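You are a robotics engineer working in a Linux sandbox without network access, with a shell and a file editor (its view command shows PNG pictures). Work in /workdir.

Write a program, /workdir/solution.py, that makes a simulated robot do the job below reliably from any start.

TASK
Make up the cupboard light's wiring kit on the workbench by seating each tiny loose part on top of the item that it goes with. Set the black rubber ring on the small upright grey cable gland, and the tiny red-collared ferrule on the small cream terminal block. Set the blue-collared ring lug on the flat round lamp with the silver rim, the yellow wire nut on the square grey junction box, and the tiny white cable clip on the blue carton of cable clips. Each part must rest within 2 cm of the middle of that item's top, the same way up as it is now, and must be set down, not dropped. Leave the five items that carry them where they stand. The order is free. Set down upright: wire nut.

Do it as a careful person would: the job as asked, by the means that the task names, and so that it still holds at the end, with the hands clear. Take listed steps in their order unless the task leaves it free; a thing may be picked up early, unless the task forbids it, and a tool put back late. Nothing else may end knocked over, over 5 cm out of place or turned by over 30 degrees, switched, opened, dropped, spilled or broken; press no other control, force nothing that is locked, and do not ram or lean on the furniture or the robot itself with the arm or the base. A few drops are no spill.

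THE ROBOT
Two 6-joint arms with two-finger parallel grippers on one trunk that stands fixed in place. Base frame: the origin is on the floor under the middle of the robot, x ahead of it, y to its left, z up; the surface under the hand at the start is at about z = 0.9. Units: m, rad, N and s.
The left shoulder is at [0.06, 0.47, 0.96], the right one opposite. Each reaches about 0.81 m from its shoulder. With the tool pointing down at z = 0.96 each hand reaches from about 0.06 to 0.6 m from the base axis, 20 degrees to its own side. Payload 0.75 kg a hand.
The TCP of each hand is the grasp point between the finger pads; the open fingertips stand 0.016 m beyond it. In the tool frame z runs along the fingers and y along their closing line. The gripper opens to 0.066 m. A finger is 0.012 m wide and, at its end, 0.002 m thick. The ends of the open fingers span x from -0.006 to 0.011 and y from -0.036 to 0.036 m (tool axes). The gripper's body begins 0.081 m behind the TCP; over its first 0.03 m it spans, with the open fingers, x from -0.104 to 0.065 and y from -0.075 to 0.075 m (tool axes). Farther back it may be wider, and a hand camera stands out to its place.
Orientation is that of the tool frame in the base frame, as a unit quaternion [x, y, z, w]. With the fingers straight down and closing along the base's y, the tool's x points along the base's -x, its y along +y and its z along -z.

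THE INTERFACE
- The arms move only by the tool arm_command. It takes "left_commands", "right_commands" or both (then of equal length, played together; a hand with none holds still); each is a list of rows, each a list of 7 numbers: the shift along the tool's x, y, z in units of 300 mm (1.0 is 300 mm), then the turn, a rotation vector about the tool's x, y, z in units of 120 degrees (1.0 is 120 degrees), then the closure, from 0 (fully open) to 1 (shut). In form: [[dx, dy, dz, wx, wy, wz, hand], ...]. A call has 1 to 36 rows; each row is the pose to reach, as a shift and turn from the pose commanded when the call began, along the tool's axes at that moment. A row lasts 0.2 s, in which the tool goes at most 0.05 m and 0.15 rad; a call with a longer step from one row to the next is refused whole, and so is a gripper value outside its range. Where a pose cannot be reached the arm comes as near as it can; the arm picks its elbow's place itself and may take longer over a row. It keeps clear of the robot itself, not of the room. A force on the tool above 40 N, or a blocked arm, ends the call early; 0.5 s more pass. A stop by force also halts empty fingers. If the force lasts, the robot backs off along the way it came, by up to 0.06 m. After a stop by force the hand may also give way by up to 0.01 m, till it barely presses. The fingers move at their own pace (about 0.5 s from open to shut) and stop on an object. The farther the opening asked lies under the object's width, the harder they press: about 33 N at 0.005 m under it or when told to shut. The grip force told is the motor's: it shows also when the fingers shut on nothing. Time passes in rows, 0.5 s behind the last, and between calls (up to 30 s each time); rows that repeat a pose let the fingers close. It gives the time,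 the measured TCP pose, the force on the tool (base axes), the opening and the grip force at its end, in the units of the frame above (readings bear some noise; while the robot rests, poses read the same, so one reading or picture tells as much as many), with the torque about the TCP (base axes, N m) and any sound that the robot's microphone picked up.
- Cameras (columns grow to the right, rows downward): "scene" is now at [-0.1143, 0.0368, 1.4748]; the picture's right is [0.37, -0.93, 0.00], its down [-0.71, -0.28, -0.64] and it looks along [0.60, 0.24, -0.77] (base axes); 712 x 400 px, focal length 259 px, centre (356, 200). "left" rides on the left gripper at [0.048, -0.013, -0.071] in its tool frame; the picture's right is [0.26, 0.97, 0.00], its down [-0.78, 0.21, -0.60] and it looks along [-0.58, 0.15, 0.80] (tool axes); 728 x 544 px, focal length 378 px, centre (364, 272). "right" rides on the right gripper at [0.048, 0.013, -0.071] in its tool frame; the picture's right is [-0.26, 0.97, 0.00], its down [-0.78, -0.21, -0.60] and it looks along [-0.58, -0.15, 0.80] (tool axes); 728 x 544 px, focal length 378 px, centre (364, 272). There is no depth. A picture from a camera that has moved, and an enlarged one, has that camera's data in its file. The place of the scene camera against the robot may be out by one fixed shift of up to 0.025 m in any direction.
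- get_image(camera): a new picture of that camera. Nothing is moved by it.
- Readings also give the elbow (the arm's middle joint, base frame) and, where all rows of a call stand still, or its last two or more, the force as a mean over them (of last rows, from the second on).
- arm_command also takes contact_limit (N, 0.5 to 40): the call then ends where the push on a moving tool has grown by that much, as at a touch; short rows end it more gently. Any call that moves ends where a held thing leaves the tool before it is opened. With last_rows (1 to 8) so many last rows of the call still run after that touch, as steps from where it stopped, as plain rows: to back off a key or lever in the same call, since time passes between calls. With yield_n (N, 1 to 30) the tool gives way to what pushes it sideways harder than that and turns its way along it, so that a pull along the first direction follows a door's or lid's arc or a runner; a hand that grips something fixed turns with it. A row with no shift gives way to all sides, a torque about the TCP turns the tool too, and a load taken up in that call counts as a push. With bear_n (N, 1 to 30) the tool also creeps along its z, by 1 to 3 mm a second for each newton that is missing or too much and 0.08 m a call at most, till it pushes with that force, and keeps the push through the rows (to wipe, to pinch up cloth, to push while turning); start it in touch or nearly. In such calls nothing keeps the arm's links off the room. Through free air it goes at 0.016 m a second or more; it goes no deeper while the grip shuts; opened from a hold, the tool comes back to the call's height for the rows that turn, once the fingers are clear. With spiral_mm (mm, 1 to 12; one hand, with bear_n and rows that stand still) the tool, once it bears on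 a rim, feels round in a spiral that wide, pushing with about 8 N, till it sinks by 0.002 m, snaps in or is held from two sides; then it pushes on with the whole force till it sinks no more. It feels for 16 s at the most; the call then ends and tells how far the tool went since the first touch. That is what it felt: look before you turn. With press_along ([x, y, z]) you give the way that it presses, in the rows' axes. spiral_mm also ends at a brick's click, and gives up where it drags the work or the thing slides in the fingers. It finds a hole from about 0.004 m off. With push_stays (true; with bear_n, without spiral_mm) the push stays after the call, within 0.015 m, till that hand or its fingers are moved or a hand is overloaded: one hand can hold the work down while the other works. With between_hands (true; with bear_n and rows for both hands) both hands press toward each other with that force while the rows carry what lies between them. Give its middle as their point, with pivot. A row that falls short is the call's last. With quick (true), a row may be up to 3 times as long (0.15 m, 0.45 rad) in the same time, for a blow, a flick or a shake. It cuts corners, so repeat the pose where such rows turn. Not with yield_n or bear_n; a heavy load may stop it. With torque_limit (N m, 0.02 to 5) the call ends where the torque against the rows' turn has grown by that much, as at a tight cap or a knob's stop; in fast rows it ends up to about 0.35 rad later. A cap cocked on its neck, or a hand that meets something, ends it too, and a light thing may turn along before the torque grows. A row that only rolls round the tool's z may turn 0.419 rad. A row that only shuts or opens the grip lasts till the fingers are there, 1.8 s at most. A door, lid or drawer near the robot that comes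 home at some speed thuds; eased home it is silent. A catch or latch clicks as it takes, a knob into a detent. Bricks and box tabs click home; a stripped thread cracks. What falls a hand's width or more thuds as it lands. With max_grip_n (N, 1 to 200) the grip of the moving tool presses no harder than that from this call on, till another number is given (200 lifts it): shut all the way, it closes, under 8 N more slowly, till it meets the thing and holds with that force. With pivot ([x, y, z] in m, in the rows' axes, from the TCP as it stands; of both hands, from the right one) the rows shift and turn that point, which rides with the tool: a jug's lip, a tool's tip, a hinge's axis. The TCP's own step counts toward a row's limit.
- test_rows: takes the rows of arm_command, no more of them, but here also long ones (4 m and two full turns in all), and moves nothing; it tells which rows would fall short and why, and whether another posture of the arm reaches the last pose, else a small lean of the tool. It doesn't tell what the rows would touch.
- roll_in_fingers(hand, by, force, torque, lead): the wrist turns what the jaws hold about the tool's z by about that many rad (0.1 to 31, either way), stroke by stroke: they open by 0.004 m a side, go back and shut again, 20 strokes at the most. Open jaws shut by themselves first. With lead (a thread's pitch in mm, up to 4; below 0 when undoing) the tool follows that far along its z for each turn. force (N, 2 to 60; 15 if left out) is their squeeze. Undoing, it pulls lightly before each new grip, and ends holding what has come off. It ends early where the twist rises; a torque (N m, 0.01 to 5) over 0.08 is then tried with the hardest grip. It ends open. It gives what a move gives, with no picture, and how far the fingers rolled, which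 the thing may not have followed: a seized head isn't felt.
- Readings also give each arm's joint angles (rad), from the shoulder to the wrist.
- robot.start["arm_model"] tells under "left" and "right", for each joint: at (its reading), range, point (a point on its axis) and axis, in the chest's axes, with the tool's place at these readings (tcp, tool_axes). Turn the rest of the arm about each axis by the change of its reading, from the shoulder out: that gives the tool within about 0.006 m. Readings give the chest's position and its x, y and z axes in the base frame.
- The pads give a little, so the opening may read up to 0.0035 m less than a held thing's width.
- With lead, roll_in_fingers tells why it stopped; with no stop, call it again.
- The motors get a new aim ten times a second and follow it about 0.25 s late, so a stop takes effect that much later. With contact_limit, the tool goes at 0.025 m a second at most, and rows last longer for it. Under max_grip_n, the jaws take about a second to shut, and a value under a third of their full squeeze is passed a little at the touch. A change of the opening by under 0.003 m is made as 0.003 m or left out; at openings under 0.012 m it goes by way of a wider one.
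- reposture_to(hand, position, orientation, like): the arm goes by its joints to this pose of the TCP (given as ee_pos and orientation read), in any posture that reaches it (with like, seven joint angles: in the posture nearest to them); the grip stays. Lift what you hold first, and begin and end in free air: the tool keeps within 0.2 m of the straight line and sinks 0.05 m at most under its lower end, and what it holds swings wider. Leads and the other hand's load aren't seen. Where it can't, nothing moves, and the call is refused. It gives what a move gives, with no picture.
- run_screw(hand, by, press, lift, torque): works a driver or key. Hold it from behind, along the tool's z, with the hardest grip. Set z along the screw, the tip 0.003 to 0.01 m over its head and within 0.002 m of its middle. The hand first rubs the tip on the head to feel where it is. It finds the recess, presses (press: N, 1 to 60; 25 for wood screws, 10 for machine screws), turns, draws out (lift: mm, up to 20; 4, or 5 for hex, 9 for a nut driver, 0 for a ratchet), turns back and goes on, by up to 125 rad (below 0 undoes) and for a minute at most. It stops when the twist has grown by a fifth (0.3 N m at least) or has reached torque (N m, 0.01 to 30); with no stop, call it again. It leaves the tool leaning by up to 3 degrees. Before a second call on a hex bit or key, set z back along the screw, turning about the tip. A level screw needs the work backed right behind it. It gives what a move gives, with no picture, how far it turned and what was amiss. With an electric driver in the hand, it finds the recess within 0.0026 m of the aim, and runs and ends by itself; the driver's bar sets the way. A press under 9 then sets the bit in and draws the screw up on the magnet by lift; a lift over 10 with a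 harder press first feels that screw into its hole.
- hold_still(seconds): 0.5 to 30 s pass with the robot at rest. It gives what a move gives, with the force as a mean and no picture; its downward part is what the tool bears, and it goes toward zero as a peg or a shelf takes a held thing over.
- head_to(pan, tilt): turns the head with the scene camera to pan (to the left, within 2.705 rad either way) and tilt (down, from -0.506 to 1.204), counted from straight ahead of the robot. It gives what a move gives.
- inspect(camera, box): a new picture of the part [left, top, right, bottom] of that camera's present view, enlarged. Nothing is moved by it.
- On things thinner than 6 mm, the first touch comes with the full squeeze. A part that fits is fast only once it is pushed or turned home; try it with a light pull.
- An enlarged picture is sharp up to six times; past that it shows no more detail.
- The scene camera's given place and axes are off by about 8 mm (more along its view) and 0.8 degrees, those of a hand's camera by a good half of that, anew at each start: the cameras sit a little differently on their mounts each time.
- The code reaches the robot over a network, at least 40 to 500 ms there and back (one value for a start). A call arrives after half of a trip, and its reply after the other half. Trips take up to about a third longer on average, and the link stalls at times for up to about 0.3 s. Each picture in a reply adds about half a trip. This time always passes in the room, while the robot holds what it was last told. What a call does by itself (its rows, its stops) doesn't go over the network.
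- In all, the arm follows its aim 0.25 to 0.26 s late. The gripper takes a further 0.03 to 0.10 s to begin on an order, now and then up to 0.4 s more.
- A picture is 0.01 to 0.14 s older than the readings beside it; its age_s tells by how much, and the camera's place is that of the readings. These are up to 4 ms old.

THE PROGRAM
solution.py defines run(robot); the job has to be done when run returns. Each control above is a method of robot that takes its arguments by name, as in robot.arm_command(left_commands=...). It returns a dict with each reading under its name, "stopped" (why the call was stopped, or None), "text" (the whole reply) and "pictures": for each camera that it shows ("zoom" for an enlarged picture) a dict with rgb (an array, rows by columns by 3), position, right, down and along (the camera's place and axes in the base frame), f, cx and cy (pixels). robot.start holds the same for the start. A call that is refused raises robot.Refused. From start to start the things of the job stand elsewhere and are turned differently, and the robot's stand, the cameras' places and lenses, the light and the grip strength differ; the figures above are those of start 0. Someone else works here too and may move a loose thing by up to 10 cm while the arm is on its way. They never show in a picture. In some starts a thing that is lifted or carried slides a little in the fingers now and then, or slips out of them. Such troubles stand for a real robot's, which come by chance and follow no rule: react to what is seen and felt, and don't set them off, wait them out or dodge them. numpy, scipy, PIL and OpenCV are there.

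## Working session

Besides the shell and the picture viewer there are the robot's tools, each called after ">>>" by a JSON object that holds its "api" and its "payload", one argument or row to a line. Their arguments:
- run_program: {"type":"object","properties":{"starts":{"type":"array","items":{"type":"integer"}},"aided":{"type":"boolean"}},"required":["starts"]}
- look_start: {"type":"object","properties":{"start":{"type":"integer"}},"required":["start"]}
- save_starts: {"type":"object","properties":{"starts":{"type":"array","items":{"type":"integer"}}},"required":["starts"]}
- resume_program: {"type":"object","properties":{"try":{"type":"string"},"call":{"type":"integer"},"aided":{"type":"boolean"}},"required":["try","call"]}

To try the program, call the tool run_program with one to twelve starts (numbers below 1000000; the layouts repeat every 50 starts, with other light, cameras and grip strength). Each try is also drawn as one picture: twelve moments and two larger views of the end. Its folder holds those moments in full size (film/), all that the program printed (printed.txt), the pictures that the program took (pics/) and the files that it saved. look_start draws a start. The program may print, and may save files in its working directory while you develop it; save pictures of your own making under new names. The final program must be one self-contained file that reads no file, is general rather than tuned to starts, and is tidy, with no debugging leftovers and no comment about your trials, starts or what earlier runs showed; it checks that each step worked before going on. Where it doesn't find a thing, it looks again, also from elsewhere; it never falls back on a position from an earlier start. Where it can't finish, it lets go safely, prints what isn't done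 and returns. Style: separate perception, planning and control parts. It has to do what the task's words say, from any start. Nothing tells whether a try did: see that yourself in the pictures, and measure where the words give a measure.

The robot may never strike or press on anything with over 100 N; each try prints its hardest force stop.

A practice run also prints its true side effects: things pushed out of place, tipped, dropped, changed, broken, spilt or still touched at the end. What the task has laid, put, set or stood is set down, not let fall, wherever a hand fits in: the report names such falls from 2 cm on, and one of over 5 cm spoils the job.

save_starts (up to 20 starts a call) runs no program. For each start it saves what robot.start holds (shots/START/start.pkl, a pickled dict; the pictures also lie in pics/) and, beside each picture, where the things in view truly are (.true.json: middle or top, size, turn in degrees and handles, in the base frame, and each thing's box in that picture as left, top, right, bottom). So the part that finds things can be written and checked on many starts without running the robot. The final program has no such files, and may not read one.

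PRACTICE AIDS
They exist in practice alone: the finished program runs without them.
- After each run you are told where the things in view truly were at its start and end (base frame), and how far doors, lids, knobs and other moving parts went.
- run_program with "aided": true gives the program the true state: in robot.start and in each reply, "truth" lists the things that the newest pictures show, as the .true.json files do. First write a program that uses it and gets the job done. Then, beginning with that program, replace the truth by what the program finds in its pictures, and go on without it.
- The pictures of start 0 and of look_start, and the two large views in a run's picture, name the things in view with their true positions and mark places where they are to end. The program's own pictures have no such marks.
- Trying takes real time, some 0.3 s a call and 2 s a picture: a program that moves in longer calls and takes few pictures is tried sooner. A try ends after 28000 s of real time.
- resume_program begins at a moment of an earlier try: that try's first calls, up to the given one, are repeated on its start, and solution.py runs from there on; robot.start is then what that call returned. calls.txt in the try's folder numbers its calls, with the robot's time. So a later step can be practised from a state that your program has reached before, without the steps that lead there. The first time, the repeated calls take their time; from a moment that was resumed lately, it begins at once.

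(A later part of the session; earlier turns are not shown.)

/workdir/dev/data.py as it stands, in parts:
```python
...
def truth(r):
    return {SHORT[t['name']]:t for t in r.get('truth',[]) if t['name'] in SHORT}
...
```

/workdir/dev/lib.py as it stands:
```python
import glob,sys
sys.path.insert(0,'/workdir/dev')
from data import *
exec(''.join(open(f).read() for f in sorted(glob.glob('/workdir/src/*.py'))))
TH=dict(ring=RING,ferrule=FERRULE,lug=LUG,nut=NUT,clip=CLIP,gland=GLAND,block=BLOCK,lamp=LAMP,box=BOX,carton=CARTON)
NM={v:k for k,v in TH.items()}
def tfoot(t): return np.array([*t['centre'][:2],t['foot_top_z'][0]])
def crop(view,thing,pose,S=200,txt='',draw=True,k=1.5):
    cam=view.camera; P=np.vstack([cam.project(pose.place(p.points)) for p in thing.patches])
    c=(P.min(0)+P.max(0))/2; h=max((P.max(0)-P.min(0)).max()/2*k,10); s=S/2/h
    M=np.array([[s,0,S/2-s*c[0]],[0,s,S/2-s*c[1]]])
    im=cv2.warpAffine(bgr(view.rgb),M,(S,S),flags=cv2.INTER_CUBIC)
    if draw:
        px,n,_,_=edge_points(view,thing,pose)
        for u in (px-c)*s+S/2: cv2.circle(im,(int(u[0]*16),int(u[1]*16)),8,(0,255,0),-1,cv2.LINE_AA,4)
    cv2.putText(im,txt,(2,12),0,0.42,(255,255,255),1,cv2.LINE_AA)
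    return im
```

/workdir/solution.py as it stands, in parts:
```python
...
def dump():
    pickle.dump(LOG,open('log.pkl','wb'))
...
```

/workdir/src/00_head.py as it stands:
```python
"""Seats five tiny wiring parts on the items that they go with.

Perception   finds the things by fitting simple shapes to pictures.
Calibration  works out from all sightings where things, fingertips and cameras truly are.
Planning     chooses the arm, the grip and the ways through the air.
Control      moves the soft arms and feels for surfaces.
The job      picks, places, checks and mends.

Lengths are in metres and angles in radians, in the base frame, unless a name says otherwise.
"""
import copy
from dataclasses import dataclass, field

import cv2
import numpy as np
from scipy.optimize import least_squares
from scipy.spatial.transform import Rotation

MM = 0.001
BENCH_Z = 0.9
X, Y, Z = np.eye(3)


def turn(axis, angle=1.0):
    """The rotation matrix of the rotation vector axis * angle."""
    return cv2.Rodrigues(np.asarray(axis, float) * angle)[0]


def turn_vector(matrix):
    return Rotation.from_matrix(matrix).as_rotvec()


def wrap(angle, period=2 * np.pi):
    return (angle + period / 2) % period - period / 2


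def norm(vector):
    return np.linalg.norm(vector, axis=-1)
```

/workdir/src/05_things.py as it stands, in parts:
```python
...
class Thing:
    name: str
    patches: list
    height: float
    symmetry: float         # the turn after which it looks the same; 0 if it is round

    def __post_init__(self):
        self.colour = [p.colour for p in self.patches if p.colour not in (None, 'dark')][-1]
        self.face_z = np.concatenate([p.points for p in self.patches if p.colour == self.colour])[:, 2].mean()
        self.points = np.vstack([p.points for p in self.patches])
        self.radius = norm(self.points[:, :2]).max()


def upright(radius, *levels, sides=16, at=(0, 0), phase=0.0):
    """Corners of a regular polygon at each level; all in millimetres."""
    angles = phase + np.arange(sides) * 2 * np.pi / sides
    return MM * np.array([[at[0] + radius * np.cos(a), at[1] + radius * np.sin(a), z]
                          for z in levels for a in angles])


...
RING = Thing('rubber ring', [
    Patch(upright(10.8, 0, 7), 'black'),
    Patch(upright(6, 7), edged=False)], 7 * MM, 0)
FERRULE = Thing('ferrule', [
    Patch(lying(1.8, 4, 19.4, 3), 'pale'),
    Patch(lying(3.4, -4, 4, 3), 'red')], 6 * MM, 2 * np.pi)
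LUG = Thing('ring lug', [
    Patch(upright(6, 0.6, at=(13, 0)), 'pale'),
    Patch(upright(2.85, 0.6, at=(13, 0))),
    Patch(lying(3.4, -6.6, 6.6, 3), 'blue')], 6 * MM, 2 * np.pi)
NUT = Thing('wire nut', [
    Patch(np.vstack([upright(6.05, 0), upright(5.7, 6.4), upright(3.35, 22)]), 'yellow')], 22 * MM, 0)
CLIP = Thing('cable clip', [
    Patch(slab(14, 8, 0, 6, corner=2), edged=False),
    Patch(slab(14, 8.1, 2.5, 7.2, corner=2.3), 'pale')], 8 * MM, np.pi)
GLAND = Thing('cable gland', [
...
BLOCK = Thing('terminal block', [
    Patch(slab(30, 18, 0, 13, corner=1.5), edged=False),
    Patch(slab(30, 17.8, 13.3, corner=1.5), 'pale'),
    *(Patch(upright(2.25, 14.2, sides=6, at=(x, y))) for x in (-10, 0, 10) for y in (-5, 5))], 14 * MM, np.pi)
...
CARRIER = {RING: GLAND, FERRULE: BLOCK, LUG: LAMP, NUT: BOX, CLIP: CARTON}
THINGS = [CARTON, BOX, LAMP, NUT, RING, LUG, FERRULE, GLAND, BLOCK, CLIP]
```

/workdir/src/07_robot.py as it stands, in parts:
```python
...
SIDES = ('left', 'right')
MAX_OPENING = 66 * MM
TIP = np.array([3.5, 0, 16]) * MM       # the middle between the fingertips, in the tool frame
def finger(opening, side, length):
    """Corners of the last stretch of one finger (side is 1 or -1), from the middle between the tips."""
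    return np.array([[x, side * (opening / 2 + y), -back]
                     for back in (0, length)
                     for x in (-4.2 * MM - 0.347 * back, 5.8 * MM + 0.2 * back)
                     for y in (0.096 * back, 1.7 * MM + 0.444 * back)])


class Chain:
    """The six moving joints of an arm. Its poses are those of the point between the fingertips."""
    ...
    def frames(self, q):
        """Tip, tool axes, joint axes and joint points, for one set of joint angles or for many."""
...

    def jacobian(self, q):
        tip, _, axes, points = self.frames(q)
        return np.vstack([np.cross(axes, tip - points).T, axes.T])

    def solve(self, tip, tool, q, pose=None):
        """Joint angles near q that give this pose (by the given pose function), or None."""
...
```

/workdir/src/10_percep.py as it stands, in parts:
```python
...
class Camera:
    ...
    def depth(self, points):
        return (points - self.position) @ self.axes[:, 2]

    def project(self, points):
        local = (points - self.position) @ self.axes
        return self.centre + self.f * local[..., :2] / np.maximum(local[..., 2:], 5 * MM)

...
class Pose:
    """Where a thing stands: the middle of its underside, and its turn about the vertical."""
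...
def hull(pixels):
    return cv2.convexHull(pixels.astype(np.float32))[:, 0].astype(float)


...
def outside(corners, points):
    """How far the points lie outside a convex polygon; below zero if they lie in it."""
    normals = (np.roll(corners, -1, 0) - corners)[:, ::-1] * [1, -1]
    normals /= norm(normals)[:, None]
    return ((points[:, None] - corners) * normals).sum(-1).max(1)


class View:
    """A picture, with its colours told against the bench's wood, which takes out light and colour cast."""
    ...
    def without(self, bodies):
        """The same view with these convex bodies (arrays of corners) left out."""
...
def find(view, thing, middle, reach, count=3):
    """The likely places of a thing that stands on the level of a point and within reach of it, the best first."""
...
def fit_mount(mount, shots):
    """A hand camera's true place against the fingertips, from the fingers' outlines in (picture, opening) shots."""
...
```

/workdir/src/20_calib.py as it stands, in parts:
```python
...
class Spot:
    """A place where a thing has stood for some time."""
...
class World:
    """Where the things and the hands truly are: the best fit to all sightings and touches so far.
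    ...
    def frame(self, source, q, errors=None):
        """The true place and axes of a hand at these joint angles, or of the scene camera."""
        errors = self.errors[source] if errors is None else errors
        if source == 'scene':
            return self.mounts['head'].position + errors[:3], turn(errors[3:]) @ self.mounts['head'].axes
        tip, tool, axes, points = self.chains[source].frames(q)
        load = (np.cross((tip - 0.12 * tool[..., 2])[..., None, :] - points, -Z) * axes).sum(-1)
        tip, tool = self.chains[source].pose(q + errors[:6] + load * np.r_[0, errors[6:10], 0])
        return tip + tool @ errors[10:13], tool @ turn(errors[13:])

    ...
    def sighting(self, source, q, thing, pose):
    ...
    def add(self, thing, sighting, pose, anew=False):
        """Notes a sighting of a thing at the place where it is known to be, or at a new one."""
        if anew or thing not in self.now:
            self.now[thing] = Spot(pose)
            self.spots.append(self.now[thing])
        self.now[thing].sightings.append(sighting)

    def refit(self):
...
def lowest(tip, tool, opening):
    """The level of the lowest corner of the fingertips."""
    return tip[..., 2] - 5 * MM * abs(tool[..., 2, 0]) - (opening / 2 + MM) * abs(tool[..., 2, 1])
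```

```bash
cd /workdir && df -h . | tail -1 && cat > src/30_plan.py <<'E'
# ======================================================================================
# Planning
# ======================================================================================

DOWN = np.diag([-1.0, 1.0, -1.0])
LEANS = np.radians([0, 10, -10, 18, -18, 25, -25, 32, -32, 39, -39])
HOVER = 22 * MM             # of the fingertips over a part or a carrier, for the last look
GAPE = 9 * MM               # between each open finger and the part


def tool_axes(yaw, lean=0.0):
    """Fingers that point down and lean about their level closing line, away from the camera's side."""
    return turn(Z, yaw) @ turn(Y, -lean) @ DOWN


def hand_points(opening):
    """Points on the hand and on the camera's line of sight, from the middle between the fingertips."""
    fingers = [finger(opening, side, length * MM)[4:] for side in (1, -1) for length in range(0, 80, 8)]
    body = [[x, y, -0.097] for x in np.linspace(-0.108, 0.062, 9) for y in np.linspace(-0.075, 0.075, 8)]
    camera = [[x, y, -0.08] for x in (0.03, 0.065) for y in (-0.03, 0, 0.03)]
    sight = np.linspace(0.2, 1, 5)[:, None] * [0.045, 0, -0.087]
    return np.vstack([*fingers, body, camera, sight])


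@dataclass
class Stance:
    """How a hand stands at a part or over a carrier."""
    side: str
    yaw: float
    lean: float
    q: np.ndarray
    cost: float

    @property
    def tool(self):
        return tool_axes(self.yaw, self.lean)

    def tip(self, foot, gap=0.0):
        """Where the fingertips' middle is when their lowest corner is this far over a foot point."""
        return foot + (gap + 5 * MM * abs(np.sin(self.lean))) * Z


class Planner:
    def __init__(self, world):
        self.world = world

    def joints(self, side, tip, tool, near=None):
        """Joint angles that truly give this pose, or None if it is out of easy reach."""
        chain = self.world.chains[side]
        if near is None:
            near = np.array([0, 0.3, 1.2, 0, 1.5, 0])
            now, wanted = chain.pose(near)[0] - chain.shoulder, tip - 0.2 * tool[:, 2] - chain.shoulder
            if norm(wanted) > 0.62:
                return None
            near[0] = wrap(np.arctan2(wanted[1], wanted[0]) - np.arctan2(now[1], now[0])) * chain.axes[0, 2]
            _, axes, joint_axes, _ = chain.frames(near)
            near[5] = turn_vector(tool @ axes.T) @ joint_axes[5]
        q = chain.solve(tip, tool, near, lambda q: self.world.frame(side, q))
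        if q is None or q[2] < 0.4 or (q < chain.range[:, 0] + 0.04).any() or (q > chain.range[:, 1] - 0.04).any():
            return None
        return q

    def raised(self, side, tip, tool, near):
        """Joint angles for a pose in the air, which is drawn towards the shoulder as far as need be."""
        inwards = (self.world.chains[side].shoulder - tip) * [1, 1, 0]
        for share in np.arange(0, 0.3, 0.015):
            q = self.joints(side, tip + share * inwards, tool, near)
            if q is not None and q[2] > min(near[2], 1.0) - 0.15:
                return q
        return near

    def obstacles(self, but=()):
        """The outline and the top of each known thing."""
        return [(hull(spot.pose.place(thing.points)[:, :2]), spot.pose.foot[2] + thing.height)
                for thing, spot in self.world.now.items() if thing not in but]

    def clearance(self, points, obstacles):
        return min([np.maximum(outside(shape, points[:, :2]), points[:, 2] - top).min() for shape, top in obstacles],
                   default=1.0)

    def stances(self, side, lean, foot, yaws, opening, but):
        """The stances at a foot point that are within reach and clear of the other things."""
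        hand, obstacles = hand_points(opening), self.obstacles(but)
        for yaw in yaws:
            stance = Stance(side, yaw, lean, None, 0.0)
            points = stance.tip(foot) + hand @ stance.tool.T
            room = min(self.clearance(points, obstacles), points[hand[:, 2] < -0.075, 2].min() - BENCH_Z - 12 * MM)
            stance.q = self.joints(side, stance.tip(foot), stance.tool) if room > 2 * MM else None
            if stance.q is not None and self.joints(side, stance.tip(foot, HOVER), stance.tool, stance.q) is not None:
                stance.cost = (4 * max(0, 1.1 - stance.q[2]) ** 2 + lean ** 2 + 0.02 * stance.q[5] ** 2
                               + 2 * max(0, abs(stance.q[5]) - 2.6) + 2 * max(0, 1 - room / (18 * MM)) ** 2)
                yield stance

    def transfer(self, part, pose, goal, carrier=None):
        """The best stances for taking a part and for setting it down at a goal with the same hand and lean."""
        any_yaw = np.radians(np.arange(0, 360, 15))
        yaws = [pose.yaw, pose.yaw + np.pi] if part.symmetry else any_yaw
        opening = part.width + 2 * GAPE
        best, least = None, np.inf
        for lean in LEANS:
            for side in SIDES:
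                takes = list(self.stances(side, lean, pose.foot, yaws, opening, [part])) if 2 * lean ** 2 < least else []
                puts = list(self.stances(side, lean, goal, any_yaw, opening, [part, carrier])) if takes else []
                for take in takes:
                    for put in puts:
                        cost = take.cost + put.cost + 0.03 * abs(take.q[5] - put.q[5])
                        if carrier is BLOCK:
                            cost += 0.3 * np.sin(put.yaw - self.world.pose(BLOCK).yaw) ** 2
                        if cost < least:
                            best, least = (take, put), cost
        return best, least

    def line(self, side, q, tip, tool):
        """Joint angles along a straight way to a near pose."""
        start, axes = self.world.frame(side, q)
        twist, path = turn_vector(tool @ axes.T), [q]
        for share in np.linspace(0, 1, 2 + int(norm(tip - start) / (15 * MM)))[1:]:
            path.append(self.joints(side, start + share * (tip - start), turn(twist, share) @ axes, path[-1]))
            if path[-1] is None:
                raise Trouble('the pose is out of reach')
        return path[1:]

    def route(self, side, start, end, opening, held=None):
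        """Joint angles along a way between two postures that rises over whatever stands between them."""
        count = 2 + int(abs(end - start)[:5].max() / 0.04 + abs(end - start)[5] / 0.15)
        postures = np.linspace(start, end, count)
        tips, tools = self.world.frame(side, postures)
        hand, obstacles = hand_points(opening), self.obstacles([held])
        load = upright(held.radius / MM, 0, sides=8) if held else np.empty((0, 3))
        lifts = np.zeros(count)
        for i, (tip, tool) in enumerate(zip(tips, tools)):
            points = tip + np.vstack([hand @ tool.T, load])
            away = min(norm(tip - tips[0]), norm(tip - tips[-1]))
            lifts[i] = max(0.0, BENCH_Z + min(20 * MM + away, 35 * MM if held else 80 * MM) - points[:, 2].min())
            for shape, top in obstacles:
                near = outside(shape, points[:, :2]) < 15 * MM
                lifts[i] = max(lifts[i], top + 15 * MM - points[near, 2].min(initial=np.inf))
        way = np.append(0, np.cumsum(norm(np.diff(tips, axis=0))))
        lifts = (lifts - 0.8 * abs(way[:, None] - way)).max(1)
        return [self.raised(side, tip + lift * Z, tool, q) if lift > 0 else q
                for q, tip, tool, lift in zip(postures, tips, tools, lifts)] + [end]


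E
cat > src/40_control.py <<'E'
# ======================================================================================
# Control
# ======================================================================================

ROW_TIME = 0.2
QUICK, CAREFUL, CREEP = 0.12, 0.05, 0.02        # speeds of the fingertips
GRIP_FORCE = 8.0


class Arm:
    """Moves one arm by its joints, making up for their sag and friction."""

    def __init__(self, robot, side, world, planner):
        self.robot, self.side, self.world, self.planner = robot, side, world, planner
        self.chain = world.chains[side]
        self.closure, self.held = 0.0, None
        self.ways = np.zeros(6)
        self.read(robot.start)
        self.command = self.q + self.lead(self.q, self.ways)
        tip, tool = self.chain.pose(self.command)
        self.read(robot.reposture_to(hand=side, position=(tip - tool @ TIP).tolist(),
                                     orientation=Rotation.from_matrix(tool).as_quat().tolist(),
                                     like=list(robot.start[side + '_joint angles'])))

    def read(self, reply):
        self.q = self.chain.read(reply, self.side)
        self.opening = reply[self.side + '_opening']

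    @property
    def pose(self):
        return self.world.frame(self.side, self.q)

    @property
    def level(self):
        return lowest(*self.pose, self.opening)

    def lead(self, q, ways):
        """How far the command must lie from q to hold the joints there (way 0) or to drag them there (1, -1)."""
        reach = self.chain.loads(q)[1]
        sag = np.array([0, -1 - 46 * reach, -6, 0, 0, 0])
        friction = np.array([3.8, 5.6 + 31 * reach, 9.5, 2, 5.3, 5.3])
        return (sag + friction * ways) / 1000

    def send(self, commands, **options):
        """Plays joint commands as rows. Returns False if the robot stopped early."""
        rows = [self.command]
        for command in commands:
            (a, a_axes), (b, b_axes) = self.chain.pose(rows[-1]), self.chain.pose(command)
            count = 1 + int(max(norm(b - a) / 0.042, norm(turn_vector(b_axes @ a_axes.T)) / 0.135))
            rows += list(np.linspace(rows[-1], command, count + 1)[1:])
        for first in range(1, len(rows), 36):
            tips, tools = self.chain.pose(np.array(rows[first - 1:first + 36]))
            points = tips - tools @ TIP
            shifts = (points[1:] - points[0]) @ tools[0] / 0.3
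            turns = turn_vector(tools[0].T @ tools[1:]) / np.radians(120)
            table = np.column_stack([shifts, turns, np.full(len(shifts), self.closure)])
            reply = self.robot.arm_command(**{self.side + '_commands': table.tolist()}, **options)
            self.read(reply)
            if reply['stopped']:
                self.command, self.ways = self.q, np.zeros(6)
                return False
            self.command = rows[first - 1 + len(table)]
        return True

    def follow(self, path, speed):
        """Goes through these joint angles, slowing down at the end and where the elbow is nearly straight."""
        path = np.array([self.q, *path])
        steps = np.diff(path, axis=0)
        lengths = np.maximum(norm(np.diff(self.chain.pose(path)[0], axis=0)), abs(steps).max(1) * 0.22)
        speeds = np.where(path[1:, 2] < 1.0, min(speed, CAREFUL), speed)
        times = np.append(0, np.cumsum(lengths / speeds + 1e-6))
        moments = np.linspace(0, times[-1], 2 + int(times[-1] / ROW_TIME))
        moments = np.concatenate([moments[:-1], times[-1] - moments[1] * np.array([0.4, 0.1, 0])])
        rows = np.column_stack([np.interp(moments, times, joint) for joint in path.T])

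        commands, bias = [], np.zeros(6)
        ways = self.ways
        for i, row in enumerate(rows):
            ahead = rows[min(i + 2, len(rows) - 1)] - row if i else rows[min(3, len(rows) - 1)] - row
            if i < len(rows) - 3 or i == 0:
                ways = np.where(abs(ahead) > 0.0012, np.sign(ahead), ways)
            commands.append(row + self.lead(row, ways))
        self.ways = ways
        return self.send(commands)

    def relax(self, **options):
        """Takes the strain off the joints, so that they neither press nor creep."""
        self.ways = np.zeros(6)
        return self.send([self.q + self.lead(self.q, self.ways)], **options)

    def travel(self, q):
        """Goes to a far posture, over whatever stands in the way."""
        for speed in (QUICK, CAREFUL, CAREFUL, CREEP):
            if self.follow(self.planner.route(self.side, self.q, q, max(self.opening, self.gape), self.held), speed):
                return
            self.check_hold()
        raise Trouble('the arm is blocked')

    @property
    def gape(self):
        return (1 - self.closure) * MAX_OPENING

    def move(self, tip, tool, speed=CAREFUL):
        """Goes straight to a near pose."""
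        done = self.follow(self.planner.line(self.side, self.q, tip, tool), speed)
        self.check_hold()
        return done

    def settle(self, tip, tool, within):
        for _ in range(5):
            if (abs(self.pose[0] - tip) < within).all():
                break
            self.move(tip, tool)

    def touch_down(self, tip, tool, depth):
        """Sinks along the vertical through a point till something bears the hand. False if nothing does."""
        aim = tip[2] - 2 * MM
        while aim > tip[2] - depth - 6 * MM:
            before = self.pose[0][2]
            done = self.move(np.append(tip[:2], aim), tool, CREEP)
            if done and before - self.pose[0][2] < 1 * MM and before - aim > 5 * MM:
                self.relax()
                return True
            aim = self.pose[0][2] - 6 * MM
        return False

    def ease_off(self, least):
        """Rises from a touch by a little more than the least height."""
        start, tool = self.pose
        for extra in np.arange(0.5, 8, 1.0) * MM:
            if self.pose[0][2] > start[2] + least:
                break
            self.move(start + (least + extra) * Z, tool, CREEP)
        self.relax()

    def open(self, opening):
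        self.closure, self.held = float(np.clip(1 - opening / MAX_OPENING, 0, 1)), None
        self.send([self.command] * 2)

    def grip(self, part):
        self.closure = 1.0
        self.send([self.command] * 6, max_grip_n=GRIP_FORCE)
        self.held = part
        self.check_hold()

    def check_hold(self):
        if self.held and not 0.45 * self.held.width < self.opening < self.held.width + 3 * MM:
            part, self.held = self.held, None
            raise Lost(f'the {part.name} is not in the fingers')


E
cat > src/50_job.py <<'E'
# ======================================================================================
# The job
# ======================================================================================

GOOD_FIND = 0.65
BENCH_MIDDLE, BENCH_REACH = 0.41, 0.2


class Job:
    def __init__(self, robot):
        self.robot = robot
        self.world = World({side: Chain(robot.start, side) for side in SIDES})
        self.planner = Planner(self.world)
        self.arms = {side: Arm(robot, side, self.world, self.planner) for side in SIDES}

    # ---- looking

    def posture(self, side, x, y, z, yaw=0.0, lean=0.0):
        """Joint angles for a pose given for the left arm, mirrored for the right; yaw counts from the arm's heading."""
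        mirror = 1 if side == 'left' else -1
        tip = np.array([x, mirror * y, z])
        heading = tip - self.world.chains[side].shoulder
        return self.planner.joints(side, tip, tool_axes(np.arctan2(heading[1], heading[0]) + mirror * yaw, lean))

    def park(self, arm):
        q = self.posture(arm.side, 0.33, 0.62, 1.12)
        if abs(q - arm.q).max() > 0.1:
            arm.travel(self.posture(arm.side, 0.34, 0.35, 1.1)) if abs(arm.pose[0][1]) < 0.45 else None
            arm.travel(q)

    def scene_views(self):
        whole = Camera.of(self.robot.get_image(camera='scene')['pictures']['scene'])
        self.world.mounts.setdefault('head', whole)
        self.world.mounts.setdefault('scene', whole.at(np.zeros(3), np.eye(3)))
        views = []
        for y in (0.3, 0.0, -0.3):
            corners = np.array([[x, y + side * BENCH_REACH, z] for x, z in ((0.21, 0.9), (0.6, 0.96)) for side in (1, -1)])
            pixels = whole.project(corners)
            box = np.r_[np.maximum(pixels.min(0), 0), np.minimum(pixels.max(0), 2 * whole.centre)].astype(int)
            picture = self.robot.inspect(camera='scene', box=box.tolist())['pictures']['zoom']
            view = View(picture['rgb'], self.world.camera('scene', None, Camera.of(picture)))
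            views.append((view, np.array([BENCH_MIDDLE, y, BENCH_Z])))
        return views

    def survey(self):
        for arm in self.arms.values():
            self.park(arm)
        views = self.scene_views()
        for thing in THINGS:
            finds = [f for view, middle in views for f in find(self.masked(view, thing), thing, middle, BENCH_REACH, 4)]
            best = max(finds, key=lambda f: f.quality, default=None)
            if best and best.quality > GOOD_FIND:
                self.note('scene', None, thing, best.pose, BENCH_Z, views[0][0].camera)
        self.world.refit()

    def masked(self, view, thing):
        return view.without([spot.pose.place(other.points) for other, spot in self.world.now.items()
                             if other is not thing and other is not CARRIER.get(thing)
                             or other is CARRIER.get(thing) and self.level_of(thing) < BENCH_Z + MM])

    def level_of(self, thing):
        return self.world.pose(thing).foot[2] if thing in self.world.now else BENCH_Z

    def note(self, source, q, thing, pose, level, camera, trusted=True):
        face = camera.lift(camera.project(pose.foot + thing.face_z * Z), level + thing.face_z)
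        standing = Pose(face - thing.face_z * Z, pose.yaw)
        known = self.world.pose(thing)
        moved = trusted and known is not None and norm(known.foot - standing.foot) > 3 * MM + 0.025 * camera.depth(face)
        self.world.add(thing, self.world.sighting(source, q, thing, pose), standing, anew=moved)
        if camera.depth(face) < 0.2:
            self.world.pose(thing).yaw = pose.yaw

    def hand_view(self, arm, picture, q, opening):
        tip, tool = self.world.frame(arm.side, q)
        fingers = [tip + (finger(opening - MM, side, 75 * MM) * [1.15, 1.03, 1] + MM * Z) @ tool.T for side in (1, -1)]
        return View(picture['rgb'], self.world.camera(arm.side, q, Camera.of(picture)), fingers)

    def shoot(self, arm):
        return self.robot.get_image(camera=arm.side)['pictures'][arm.side], arm.q, arm.opening

    def study(self, arm, shot, reach=12 * MM, trusted=True):
        view, seen = self.hand_view(arm, *shot), set()
        for thing, spot in list(self.world.now.items()):
            if thing is not arm.held and norm(spot.pose.foot - view.camera.position) < 0.4:
                finds = find(self.masked(view, thing), thing, spot.pose.foot, reach, 2)
                if finds and finds[0].quality > GOOD_FIND:
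                    self.note(arm.side, shot[1], thing, finds[0].pose, spot.pose.foot[2], view.camera, trusted)
                    seen.add(thing)
        self.world.refit()
        return view, seen

    def look(self, arm):
        return self.study(arm, self.shoot(arm))

    def calibrate(self, arm):
        shots = []
        for place, opening in (((0.36, 0.25, 1.08, 0.0), 0.066), ((0.36, 0.15, 1.08, -1.2), 0.02), ((0.42, 0.2, 1.06, 2.0), 0.045)):
            arm.open(opening)
            arm.travel(self.posture(arm.side, *place))
            shots.append(self.shoot(arm))
        camera, (tip, tool) = Camera.of(shots[0][0]), arm.chain.pose(shots[0][1])
        told = camera.at((camera.position - tip) @ tool, tool.T @ camera.axes)
        self.world.mounts[arm.side], _ = fit_mount(told, [(picture['rgb'], opening) for picture, _, opening in shots])
        for shot in shots:
            self.study(arm, shot, 55 * MM, trusted=False)

    def ready(self, side):
        for other in self.arms.values():
            if other.side != side:
                self.park(other)
        if side not in self.world.mounts:
            self.calibrate(self.arms[side])
        return self.arms[side]

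    # ---- handling

    def hover(self, arm, stance, foot, height):
        arm.travel(self.planner.raised(arm.side, stance.tip(foot, height), stance.tool, stance.q))

    def take(self, part, take):
        arm = self.ready(take.side)
        arm.open(part.width + 2 * GAPE)
        for height in (60 * MM, HOVER + part.height / 2):
            self.hover(arm, take, self.world.pose(part).foot, height)
            if part not in self.look(arm)[1]:
                raise Lost(f'the {part.name} is not where it was')
        for _ in range(4):
            pose = self.world.pose(part)
            if part.symmetry:
                take.yaw += wrap(pose.yaw - take.yaw, np.pi)
            arm.settle(take.tip(pose.foot, 6 * MM), take.tool, [1.2 * MM, 1.2 * MM, 3 * MM])
            if not arm.touch_down(take.tip(pose.foot), take.tool, 8 * MM):
                raise Trouble('the bench is not felt')
            debug('touch level', (arm.level - BENCH_Z) / MM)
            self.world.touches[arm.side].append((arm.q, arm.opening, BENCH_Z))
            if part not in self.look(arm)[1]:
                raise Lost(f'the {part.name} is not between the fingers')
            miss = (self.world.pose(part).foot - arm.pose[0]) @ turn(Z, take.yaw)
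            debug('miss', miss / MM)
            if abs(miss[0]) < 2.5 * MM and abs(miss[1]) < 1.5 * MM:
                break
            arm.move(arm.pose[0] + 6 * MM * Z, take.tool)
        arm.grip(part)
        debug('gripped', arm.opening / MM)
        self.shoot(arm)
        del self.world.now[part]
        arm.move(arm.pose[0] + 15 * MM * Z, take.tool)
        self.shoot(arm)
        return arm

    def put(self, arm, part, put):
        carrier = CARRIER[part]
        top = lambda: self.world.pose(carrier).foot + carrier.height * Z
        self.hover(arm, put, top(), HOVER)
        debug('carrier seen', carrier in self.look(arm)[1])
        arm.settle(put.tip(top(), 8 * MM), put.tool, [1.2 * MM, 1.2 * MM, 3 * MM])
        if not arm.touch_down(put.tip(top()), put.tool, 8 * MM):
            raise Trouble('the carrier is not felt')
        debug('put touch', (arm.level - top()[2]) / MM, (arm.pose[0] - top())[:2] / MM)
        self.shoot(arm)
        arm.ease_off(0.3 * MM)
        debug('eased', (arm.level - top()[2]) / MM, (arm.pose[0] - top())[:2] / MM)
        arm.open(part.width + 2 * GAPE)
        self.shoot(arm)
        arm.move(arm.pose[0] + (part.height + 12 * MM) * Z, put.tool)
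        self.shoot(arm)

    def work(self):
        self.robot.head_to(pan=0.0, tilt=0.8)
        self.survey()
        for part in (FERRULE, RING, LUG, NUT, CLIP):
            carrier = CARRIER[part]
            try:
                stances, cost = self.planner.transfer(part, self.world.pose(part), self.world.pose(carrier).foot + carrier.height * Z, carrier)
                if not stances:
                    raise Trouble('no plan')
                debug('PART', part.name, round(cost, 2), [(s.side, round(np.degrees(s.lean)), s.q[[2, 5]].round(2)) for s in stances])
                self.put(self.take(part, stances[0]), part, stances[1])
            except Trouble as trouble:
                debug('TROUBLE', part.name, trouble)
        for arm in self.arms.values():
            self.park(arm)
        self.scene_views()


def run(robot):
    Job(robot).work()
E
python - <<'E'
s=open('/workdir/src/00_head.py').read()
s=s.replace('''def turn(axis''','''class Trouble(Exception):
    """A step has not worked."""


class Lost(Trouble):
    """A thing is not where it should be."""


def turn(axis''')
open('/workdir/src/00_head.py','w').write(s)
s=open('/workdir/src/05_things.py').read()
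s=s.replace("it is round\n","it is round\n    width: float = 0.0      # of a part, where the fingers take it\n")
for a,w in (("7 * MM, 0)",21.5),("'red')], 6 * MM, 2 * np.pi)",6.8),("'blue')], 6 * MM, 2 * np.pi)",6.8),("22 * MM, 0)",12.5),("8 * MM, np.pi)",8)):
    assert s.count(a)==1,a
    s=s.replace(a,a[:-1]+f", {w} * MM)")
open('/workdir/src/05_things.py','w').write(s)
s=open('/workdir/src/07_robot.py').read()
s=s.replace('''    def jacobian(''','''    def loads(self, q):
        """The lever of the hand's weight about each joint."""
        tip, tool, axes, points = self.frames(q)
        return (np.cross((tip - 0.12 * tool[..., 2])[..., None, :] - points, -Z) * axes).sum(-1)

    def jacobian(''')
open('/workdir/src/07_robot.py','w').write(s)
s=open('/workdir/src/20_calib.py').read()
a=s.index("        tip, tool, axes, points = self.chains"); b=s.index("        return tip + tool @ errors")
s=s[:a]+'''        chain = self.chains[source]
        tip, tool = chain.pose(q + errors[:6] + chain.loads(q) * np.r_[0, errors[6:10], 0])
'''+s[b:]
open('/workdir/src/20_calib.py','w').write(s)
E
cat > dev/hook.py <<'E'


# ---------------------------------------------------------------- development hook
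import pickle as _pk, traceback as _tb, time as _time
np.set_printoptions(precision=1, suppress=True, linewidth=200)
_LOG = []; _LINES = []; _STATE = dict(call=0, t=0, truth={})
_SHORT={'grommet':'ring','cable gland':'gland','wire ferrule':'ferrule','three way terminal strip':'block','ring lug':'lug','cupboard downlight':'lamp','wire nut':'nut','surface junction box':'box','six millimetre cable clip':'clip','cable clip box':'carton'}
def debug(*a):
    _LINES.append('[%d %.0fs] ' % (_STATE['call'], _STATE['t']) + ' '.join('%.2f' % x if isinstance(x, (float, np.floating)) else str(x) for x in a))
class _Spy:
    def __init__(s, robot): s.r = robot; s.start = robot.start; s.Refused = robot.Refused
    def __getattr__(s, name):
        f = getattr(s.r, name)
        def call(**kw):
            r = f(**kw); _STATE['call'] += 1; _STATE['t'] = r.get('t', _STATE['t'])
            keep = {k: v for k, v in r.items() if k not in ('pictures', 'truth', 'text')}
            keep['pictures'] = {k: {a: b for a, b in p.items() if a != 'rgb'} for k, p in r.get('pictures', {}).items()}
            T = {_SHORT[t['name']]: t for t in r.get('truth', []) if t['name'] in _SHORT}; keep['truth'] = T
            ch = []
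            for n, t in T.items():
                o = _STATE['truth'].get(n); v = (*t['centre'], t['yaw'], t['tilt'])
                if o and (max(abs(a - b) for a, b in zip(o[:3], v[:3])) > 0.0011 or abs(o[3] - v[3]) > 2 or abs(o[4] - v[4]) > 2): ch.append('%s %s' % (n, ' '.join('%g' % x for x in v)))
                _STATE['truth'][n] = v
            if ch: debug('    truth:', '; '.join(ch))
            if r.get('stopped'): debug('STOP', r['stopped'])
            e = dict(name=name, call=_STATE['call'], r=keep, kw={k: v for k, v in kw.items() if 'commands' not in k})
            if r.get('pictures') and 'job' in _STATE:
                j = _STATE['job']; a = j.arms.get(kw.get('camera')) if hasattr(j, 'arms') else None
                e.update(errors={k: v.copy() for k, v in j.world.errors.items()}, mounts={k: v.__dict__ for k, v in j.world.mounts.items()},
                         now={t.name: (sp.pose.foot, sp.pose.yaw) for t, sp in j.world.now.items()})
                if a: e.update(q=a.q, opening=a.opening, held=a.held and a.held.name)
            _LOG.append(e)
            return r
        return call
_follow = Arm.follow
def _follow_log(s, path, speed, *a, **k):
    q0, c0, w0 = s.q, s.command, s.ways
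    r = _follow(s, path, speed, *a, **k)
    _LOG.append(dict(name='follow', side=s.side, q0=q0, c0=c0, w0=w0, qt=np.array(path[-1]), q=s.q, c=s.command, w=s.ways, speed=speed, n=len(path), done=r, call=_STATE['call']))
    return r
Arm.follow = _follow_log
_init = Job.__init__
def _init_log(s, robot): _init(s, robot); _STATE['job'] = s
Job.__init__ = _init_log
_run = run
def run(robot):
    t0 = _time.process_time()
    try: _run(_Spy(robot))
    except Exception: _LINES.append(_tb.format_exc()); print(_tb.format_exc()[-500:])
    finally:
        debug('end cpu', _time.process_time() - t0)
        open('debug.txt', 'w').write('\n'.join(_LINES) + '\n')
        _pk.dump(dict(start={k: v for k, v in robot.start.items() if k != 'pictures'}, log=_LOG), open('log.pkl', 'wb'))
E
cat > dev/build.sh <<'E'
#!/bin/sh
cd /workdir && cat src/*.py dev/hook.py > solution.py && python -c "import solution"
E
chmod +x dev/build.sh; dev/build.sh; cd dev; cat > t6.py <<'E'
from lib import *
import time,json
def layout(s):
    st=pickle.load(open(f'/workdir/shots/{s}/start.pkl','rb')); T={}
    for f in glob.glob(f'/workdir/shots/{s}/pics/*.true.json'):
        d=json.load(open(f)); d=d if isinstance(d,list) else d.get('things',d)
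        T.update(truth(dict(truth=d)))
    return st,T
if __name__=='__main__':
  for s in range(20):
    st,T=layout(s); W=World({h:Chain(st,h) for h in SIDES}); P=Planner(W)
    for n,t in T.items(): W.now[TH[n]]=Spot(Pose(tfoot(t),np.radians(t['yaw'])))
    o=''; t0=time.time()
    for part,car in CARRIER.items():
        if part in W.now and car in W.now:
            b,c=P.transfer(part,W.pose(part),W.pose(car).foot+car.height*Z,car)
            o+=' | %s '%NM[part]+('%s %.1f l%d e%.1f/%.1f'%(b[0].side[0],c,round(np.degrees(b[0].lean)),b[0].q[2],b[1].q[2]) if b else 'NONE')
    print(s,'%.0fs'%(time.time()-t0),o)
E
python t6.py
```

```text
/dev/vda        252G  2.7G   79G   4% /
0 1s  | ring l 0.1 l0 e1.5/1.2 | ferrule l 0.1 l0 e1.5/1.5 | clip l 0.0 l0 e1.8/1.8
1 1s  | ring l 0.0 l0 e1.3/1.2 | lug r 0.3 l18 e1.7/1.0 | nut r 0.0 l0 e1.1/1.4 | clip l 0.0 l0 e2.2/1.7
2 1s  | ring l 0.1 l10 e1.0/1.2 | ferrule l 0.7 l25 e1.5/1.0 | nut r 0.0 l0 e1.8/1.3 | clip l 0.1 l0 e1.1/1.3
3 1s  | ring l 0.0 l0 e1.3/1.3 | ferrule l 0.4 l18 e0.9/1.4 | lug r 0.4 l10 e0.9/1.4 | clip l 0.1 l0 e2.0/1.7
4 1s  | ring l 0.0 l0 e1.5/1.3 | ferrule l 0.1 l0 e1.3/1.0 | lug r 0.1 l10 e1.6/1.0 | clip l 0.0 l0 e1.7/1.6
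5 1s  | ring l 0.1 l10 e1.9/1.2 | ferrule l 0.1 l0 e1.4/1.2 | lug r 0.4 l-18 e1.7/1.1 | nut r 0.0 l0 e2.0/1.3 | clip l 0.1 l0 e2.1/1.5
6 1s  | ring l 0.1 l0 e1.9/1.2 | ferrule l 0.3 l18 e1.3/1.1 | lug l 0.4 l18 e1.7/0.9 | nut r 0.2 l18 e1.8/1.1 | clip l 0.0 l0 e2.0/1.3
7 1s  | ring l 0.2 l18 e2.1/1.1 | ferrule r 0.6 l25 e1.3/0.9 | lug r 0.1 l10 e1.7/1.2 | nut r 0.0 l0 e1.9/1.3 | clip l 0.0 l0 e2.0/1.5
8 1s  | ring l 0.2 l18 e1.9/1.1 | ferrule l 0.4 l18 e1.1/0.9 | lug r 0.6 l25 e1.4/1.0
9 2s  | ring l 0.2 l18 e2.0/1.1 | ferrule l 0.3 l18 e1.7/1.1 | lug r 0.3 l18 e1.0/1.1 | nut r 0.0 l0 e1.9/1.4 | clip l 0.0 l0 e1.6/1.7
10 2s  | ring l 0.6 l25 e1.5/0.9 | ferrule NONE | lug r 0.2 l-10 e1.5/1.0 | nut r 0.1 l10 e2.0/1.8 | clip l 0.1 l0 e1.4/1.3
11 2s  | ring l 0.9 l32 e1.9/0.9 | ferrule l 0.5 l25 e1.6/1.0 | lug r 0.1 l0 e1.5/1.1 | nut r 0.0 l0 e1.7/1.0 | clip l 0.1 l0 e1.4/1.4
12 1s  | ring l 0.1 l10 e1.2/1.1 | ferrule NONE | lug r 0.1 l10 e1.2/1.1 | nut r 0.0 l0 e1.8/1.4 | clip l 0.0 l0 e1.8/1.8
13 2s  | ring l 0.1 l10 e1.6/1.2 | ferrule l 0.5 l18 e1.4/1.0 | lug r 0.1 l10 e1.5/1.0 | nut r 0.1 l10 e1.7/1.3 | clip l 0.2 l10 e1.3/1.3
14 2s  | ring l 0.2 l18 e1.1/1.5 | ferrule l 0.3 l10 e1.5/1.2 | lug r 0.2 l18 e1.7/1.1 | nut r 0.2 l18 e2.1/1.8 | clip l 0.3 l-10 e1.6/1.5
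15 2s  | ring l 0.0 l0 e1.6/1.0 | ferrule l 0.8 l25 e1.4/0.9 | lug r 0.5 l18 e0.9/1.1 | nut r 0.2 l18 e1.9/1.5 | clip l 0.1 l0 e1.1/1.6
16 1s  | ring l 0.3 l18 e1.5/1.0 | ferrule r 0.8 l25 e1.7/1.0 | nut r 0.0 l0 e1.0/1.1 | clip l 0.0 l0 e1.6/1.4
17 1s  | ring l 0.0 l0 e1.8/1.1 | lug r 0.3 l10 e1.2/1.1 | nut r 0.0 l0 e1.7/1.5 | clip l 0.0 l0 e1.5/1.7
18 1s  | ring l 0.1 l0 e1.3/0.9 | lug l 0.9 l32 e1.8/0.9 | nut r 0.0 l0 e1.6/1.3 | clip l 0.1 l-10 e1.3/1.4
19 1s  | ring l 0.0 l0 e1.6/1.0 | ferrule l 0.1 l0 e1.6/1.4 | lug r 0.3 l18 e1.8/0.9 | clip l 0.4 l-18 e1.8/1.8
```

>>> {"api": "run_program", "payload": {
  "starts": [1,4],
  "aided": true
}}

```text
start 1: the program ran to its end; ended at 259 s after 169 calls; force stops 0; side effects: none; picture: runs/007_start1/film.png
truly, at the start (base frame, m): wire nut middle [0.353, -0.036, 0.911], turned -71.0 degrees; surface junction box middle [0.478, -0.27, 0.92], turned 113.0 degrees; ring lug middle [0.343, -0.136, 0.903], turned -12.0 degrees; cupboard downlight middle [0.457, -0.028, 0.906], turned -100.0 degrees; three way terminal strip middle [0.368, 0.057, 0.907], turned 142.0 degrees; grommet middle [0.273, 0.03, 0.903], turned 29.0 degrees; cable gland middle [0.437, 0.144, 0.915], turned 173.0 degrees; six millimetre cable clip middle [0.293, 0.285, 0.904], turned 164.0 degrees; cable clip box middle [0.444, 0.37, 0.927], turned 79.0 degrees; front panel dowel middle [0.584, 0.272, 0.931], slid to 0.0 (shut 0.0, open 0.01); hinge plate screw middle [0.637, -0.131, 0.928], turned to 0.0 degrees (shut 0.0, open 1080.0); hinge plate screw thread middle [0.637, -0.131, 0.923], slid to 0.0 (shut 0.0, open 0.009); middle panel dowel middle [0.664, 0.274, 0.931], slid to 0.0 (shut 0.0, open 0.01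); misplaced screw middle [0.669, 0.079, 0.917], turned to 1080.0 degrees (shut 0.0, open 1080.0)
truly, at the end (base frame, m): wire nut middle [0.48, -0.272, 0.951], turned -101.0 degrees; surface junction box middle [0.479, -0.269, 0.92], turned 113.0 degrees; cupboard downlight middle [0.458, -0.027, 0.906], turned -100.0 degrees; three way terminal strip middle [0.368, 0.057, 0.907], turned 142.0 degrees; grommet middle [0.437, 0.145, 0.933], turned 62.0 degrees; cable gland middle [0.437, 0.143, 0.915], turned 173.0 degrees; six millimetre cable clip middle [0.443, 0.371, 0.959], turned -164.0 degrees; cable clip box middle [0.444, 0.37, 0.927], turned 79.0 degrees; moisture meter middle [0.377, 0.702, 0.913], turned -78.0 degrees; press-in hinge middle [0.364, -0.753, 0.912], turned -10.0 degrees; distance meter power button middle [0.343, 0.793, 0.931], slid to -0.0 (shut 0.0, open 0.002); measure button middle [0.373, 0.79, 0.931], slid to -0.0 (shut 0.0, open 0.002); distance meter middle [0.37, 0.79, 0.914], turned -96.0 degrees; glue block middle [0.59, -0.62, 0.915], turned -76.0 degrees; press-in hinge middle [0.334, -0.904, 0.912], turned 6.0 degrees; rubber mallet middle [0.345, 0.961, 0.927], turned -87.0 degrees
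truly, parts that move: front panel dowel slides from 0 (shut) to 10 (open) mm: 0 at the start, 0 to 0 on the way, 0 at the end; hinge plate screw turns from 0 (shut) to 1080 (open) degrees: 0 at the start, 0 to 0 on the way, 0 at the end; hinge plate screw thread slides from 0 (shut) to 9 (open) mm: 0 at the start, 0 to 0 on the way, 0 at the end; middle panel dowel slides from 0 (shut) to 10 (open) mm: 0 at the start, 0 to 0 on the way, 0 at the end; misplaced screw turns from 0 (shut) to 1080 (open) degrees: 1080 at the start, 1080 to 1080 on the way, 1080 at the end; measure button slides from 0 (shut) to 2 (open) mm: -0 at the start, -0 to -0 on the way, -0 at the end; distance meter power button slides from 0 (shut) to 2 (open) mm: -0 at the start, -0 to -0 on the way, -0 at the end; back runner screw turns from 0 (shut) to 1080 (open) degrees: 0 at the start, 0 to 0 on the way, 0 at the end

start 4: the program ran to its end; ended at 288 s after 186 calls; force stops 0; side effects: none; picture: runs/007_start4/film.png
truly, at the start (base frame, m): surface junction box middle [0.447, -0.254, 0.92], turned 12.0 degrees; ring lug middle [0.379, -0.12, 0.903], turned 43.0 degrees; cupboard downlight middle [0.487, -0.097, 0.906], turned -165.0 degrees; wire ferrule middle [0.302, 0.049, 0.903], turned 84.0 degrees; three way terminal strip middle [0.394, 0.064, 0.907], turned -5.0 degrees; grommet middle [0.398, 0.17, 0.903], turned -94.0 degrees; cable gland middle [0.448, 0.178, 0.915], turned -89.0 degrees; six millimetre cable clip middle [0.3, 0.135, 0.904], turned -108.0 degrees; cable clip box middle [0.456, 0.353, 0.927], turned -19.0 degrees; hinge plate screw middle [0.637, -0.132, 0.928], turned to 0.0 degrees (shut 0.0, open 1080.0); front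 panel dowel middle [0.584, 0.272, 0.931], slid to 0.0 (shut 0.0, open 0.01)
truly, at the end (base frame, m): wire nut middle [0.448, -0.254, 0.951], turned 89.0 degrees; surface junction box middle [0.447, -0.254, 0.92], turned 12.0 degrees; ring lug middle [0.492, -0.095, 0.915], turned 30.0 degrees; cupboard downlight middle [0.487, -0.097, 0.906], turned -165.0 degrees; three way terminal strip middle [0.394, 0.063, 0.907], turned -5.0 degrees; grommet middle [0.45, 0.177, 0.933], turned -94.0 degrees; cable gland middle [0.449, 0.177, 0.915], turned -89.0 degrees; six millimetre cable clip middle [0.455, 0.352, 0.959], turned -59.0 degrees; cable clip box middle [0.456, 0.353, 0.927], turned -19.0 degrees; moisture meter power button middle [0.347, 0.695, 0.929], slid to -0.0 (shut 0.0, open 0.002); moisture meter middle [0.377, 0.701, 0.913], turned -78.0 degrees; press-in hinge middle [0.364, -0.753, 0.912], turned -10.0 degrees; distance meter power button middle [0.344, 0.793, 0.931], slid to -0.0 (shut 0.0, open 0.002); measure button middle [0.373, 0.79, 0.931], slid to -0.0 (shut 0.0, open 0.002); distance meter middle [0.37, 0.79, 0.914], turned -96.0 degrees; glue block middle [0.59, -0.62, 0.915], turned -76.0 degrees
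truly, parts that move: hinge plate screw turns from 0 (shut) to 1080 (open) degrees: 0 at the start, 0 to 0 on the way, 0 at the end; front panel dowel slides from 0 (shut) to 10 (open) mm: 0 at the start, 0 to 0 on the way, 0 at the end; middle panel dowel slides from 0 (shut) to 10 (open) mm: 0 at the start, 0 to 0 on the way, 0 at the end; moisture meter power button slides from 0 (shut) to 2 (open) mm: -0 at the start, -0 to -0 on the way, -0 at the end; distance meter power button slides from 0 (shut) to 2 (open) mm: -0 at the start, -0 to -0 on the way, -0 at the end; measure button slides from 0 (shut) to 2 (open) mm: -0 at the start, -0 to -0 on the way, -0 at the end; misplaced screw turns from 0 (shut) to 1080 (open) degrees: 1080 at the start, 1080 to 1080 on the way, 1080 at the end; back runner screw turns from 0 (shut) to 1080 (open) degrees: 0 at the start, 0 to 0 on the way, 0 at the end
```

```bash
cd /workdir && cat runs/007_start1/debug.txt | cut -c1-170; ls runs/007_start1/pics | head -8; grep -v truth runs/007_start4/debug.txt | cut -c1-150
```

```text
[11 17s] PART ferrule 0.16 [('left', 10, array([1. , 0.4])), ('left', 10, array([1.4, 0.2]))]
[29 58s] touch level 2.69
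[30 58s] TROUBLE ferrule the ferrule is not between the fingers
[30 58s] PART rubber ring 0.00 [('left', 0, array([ 1.3, -0.1])), ('left', 0, array([ 1.2, -0. ]))]
[39 74s] touch level 0.05
[40 74s] miss [-0.8 -0.2 -0.1]
[41 77s] gripped 20.10
[43 79s]     truth: ring 0.275 0.031 0.918 30 1
[45 82s]     truth: ring 0.435 0.145 0.954 60 1
[46 82s] carrier seen False
[47 84s]     truth: ring 0.436 0.144 0.94 60 0
[48 86s]     truth: ring 0.437 0.145 0.933 61 0
[50 89s] put touch 0.09 [ 1.1 -0.2]
[54 92s] eased -0.24 [ 1.5 -0.3]
[58 96s] PART ring lug 0.29 [('right', 18, array([1.7, 1.4])), ('right', 18, array([1. , 0.1]))]
[80 140s] touch level -0.34
[81 140s] miss [-0.8 -1.7 -1.6]
[86 148s] touch level -0.50
[87 148s] miss [-1.4  0.8 -1.3]
[88 151s] gripped 6.30
[90 153s]     truth: lug 0.343 -0.136 0.918 -10 0
[92 157s]     truth: lug 0.464 -0.027 0.937 45 1
[93 157s] carrier seen False
[94 159s]     truth: lug 0.463 -0.026 0.92 45 0
[96 162s]     truth: lug 0.463 -0.025 0.917 45 0
[97 164s]     truth: lug 0.463 -0.025 0.915 45 0
[99 166s] put touch -0.45 [1.1 2. ]
[101 168s]     truth: lug 0.464 -0.024 0.917 45 0
[102 168s] eased 1.57 [1.7 2.6]
[103 170s]     truth: lug 0.465 -0.024 0.915 45 0
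[106 172s] PART wire nut 0.00 [('right', 0, array([ 1.1, -0.1])), ('right', 0, array([ 1.4, -0.1]))]
[115 186s] touch level -0.45
[116 186s] miss [-1.2  0.1 -0.1]
[117 190s] gripped 12.00
[119 192s]     truth: nut 0.354 -0.034 0.929 -71 0
[121 196s]     truth: nut 0.478 -0.272 0.973 -100 1
[122 196s] carrier seen False
[123 198s]     truth: nut 0.476 -0.272 0.958 -100 1
[124 199s]     truth: nut 0.478 -0.272 0.96 -101 1
[125 201s]     truth: nut 0.478 -0.273 0.951 -101 0
[127 203s] put touch -0.93 [ 2.5 -0.8]
[129 205s]     truth: nut 0.48 -0.272 0.953 -101 0
[130 206s] eased 1.95 [ 3.1 -0.5]
[131 207s]     truth: nut 0.48 -0.272 0.951 -101 0
[134 209s] PART cable clip 0.01 [('left', 0, array([2.2, 0.5])), ('left', 0, array([1.7, 0.6]))]
[145 231s] touch level -0.60
[146 231s] miss [-0.9  0.3  0. ]
[147 234s] gripped 7.40
[149 236s]     truth: clip 0.292 0.285 0.919 164 1
[151 240s]     truth: clip 0.442 0.37 0.982 -164 1
[152 240s] carrier seen False
[153 242s]     truth: clip 0.443 0.37 0.965 -164 1
[154 243s]     truth: clip 0.443 0.371 0.959 -164 0
[156 246s] put touch -0.21 [-0.   0.7]
[158 247s]     truth: clip 0.443 0.371 0.961 -164 0
[159 248s] eased 2.48 [0.6 0.5]
[160 249s]     truth: clip 0.443 0.371 0.959 -164 0
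[169 258s] end cpu 13.43
000_left.json
000_left.png
000_right.json
000_right.png
000_scene.json
000_scene.png
010_scene.json
010_scene.png
[11 18s] PART ferrule 0.06 [('left', 0, array([ 1.4, -0.6])), ('left', 0, array([1.2, 0.6]))]
[29 60s] touch level 0.08
[30 60s] miss [ 1.1  0.3 -0.1]
[31 63s] gripped 6.20
[36 69s] carrier seen False
[40 76s] put touch 0.23 [-0.2 -0.7]
[44 80s] eased 2.02 [ 0.2 -0.8]
[48 83s] PART rubber ring 0.02 [('left', 0, array([1.5, 0.7])), ('left', 0, array([1.2, 0.7]))]
[59 99s] touch level 0.68
[60 99s] miss [ 1.  -0.  -0.4]
[61 103s] gripped 20.70
[66 107s] carrier seen True
[70 113s] put touch 1.40 [ 1.5 -0.9]
[73 116s] eased 3.60 [ 1.7 -0.9]
[77 119s] PART ring lug 0.20 [('right', 18, array([1.7, 0.1])), ('right', 18, array([1.1, 0.2]))]
[101 170s] touch level 1.20
[102 170s] miss [-0.9  0.8 -1.6]
[103 174s] gripped 6.20
[108 178s] carrier seen True
[114 188s] put touch -0.63 [1.  0.1]
[117 191s] eased 0.67 [1.4 0.4]
[121 194s] PART wire nut 0.06 [('right', 0, array([1.8, 0.9])), ('right', 0, array([1.5, 0.8]))]
[130 208s] touch level -0.68
[131 208s] miss [ 0.8 -0.5  0.1]
[132 212s] gripped 12.20
[137 216s] carrier seen False
[141 222s] put touch -0.44 [-0.  -0.8]
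[144 225s] eased 0.16 [ 0.2 -1.1]
[148 230s] PART cable clip 0.03 [('left', 0, array([ 1.7, -0.9])), ('left', 0, array([ 1.6, -0.7]))]
[161 256s] touch level -0.13
[162 256s] miss [ 0.1 -0.3 -0. ]
[163 260s] gripped 6.90
[168 266s] carrier seen False
[173 274s] put touch 0.44 [-1.1 -1. ]
[176 277s] eased 1.26 [-1.7 -0.8]
[186 287s] end cpu 12.68
```

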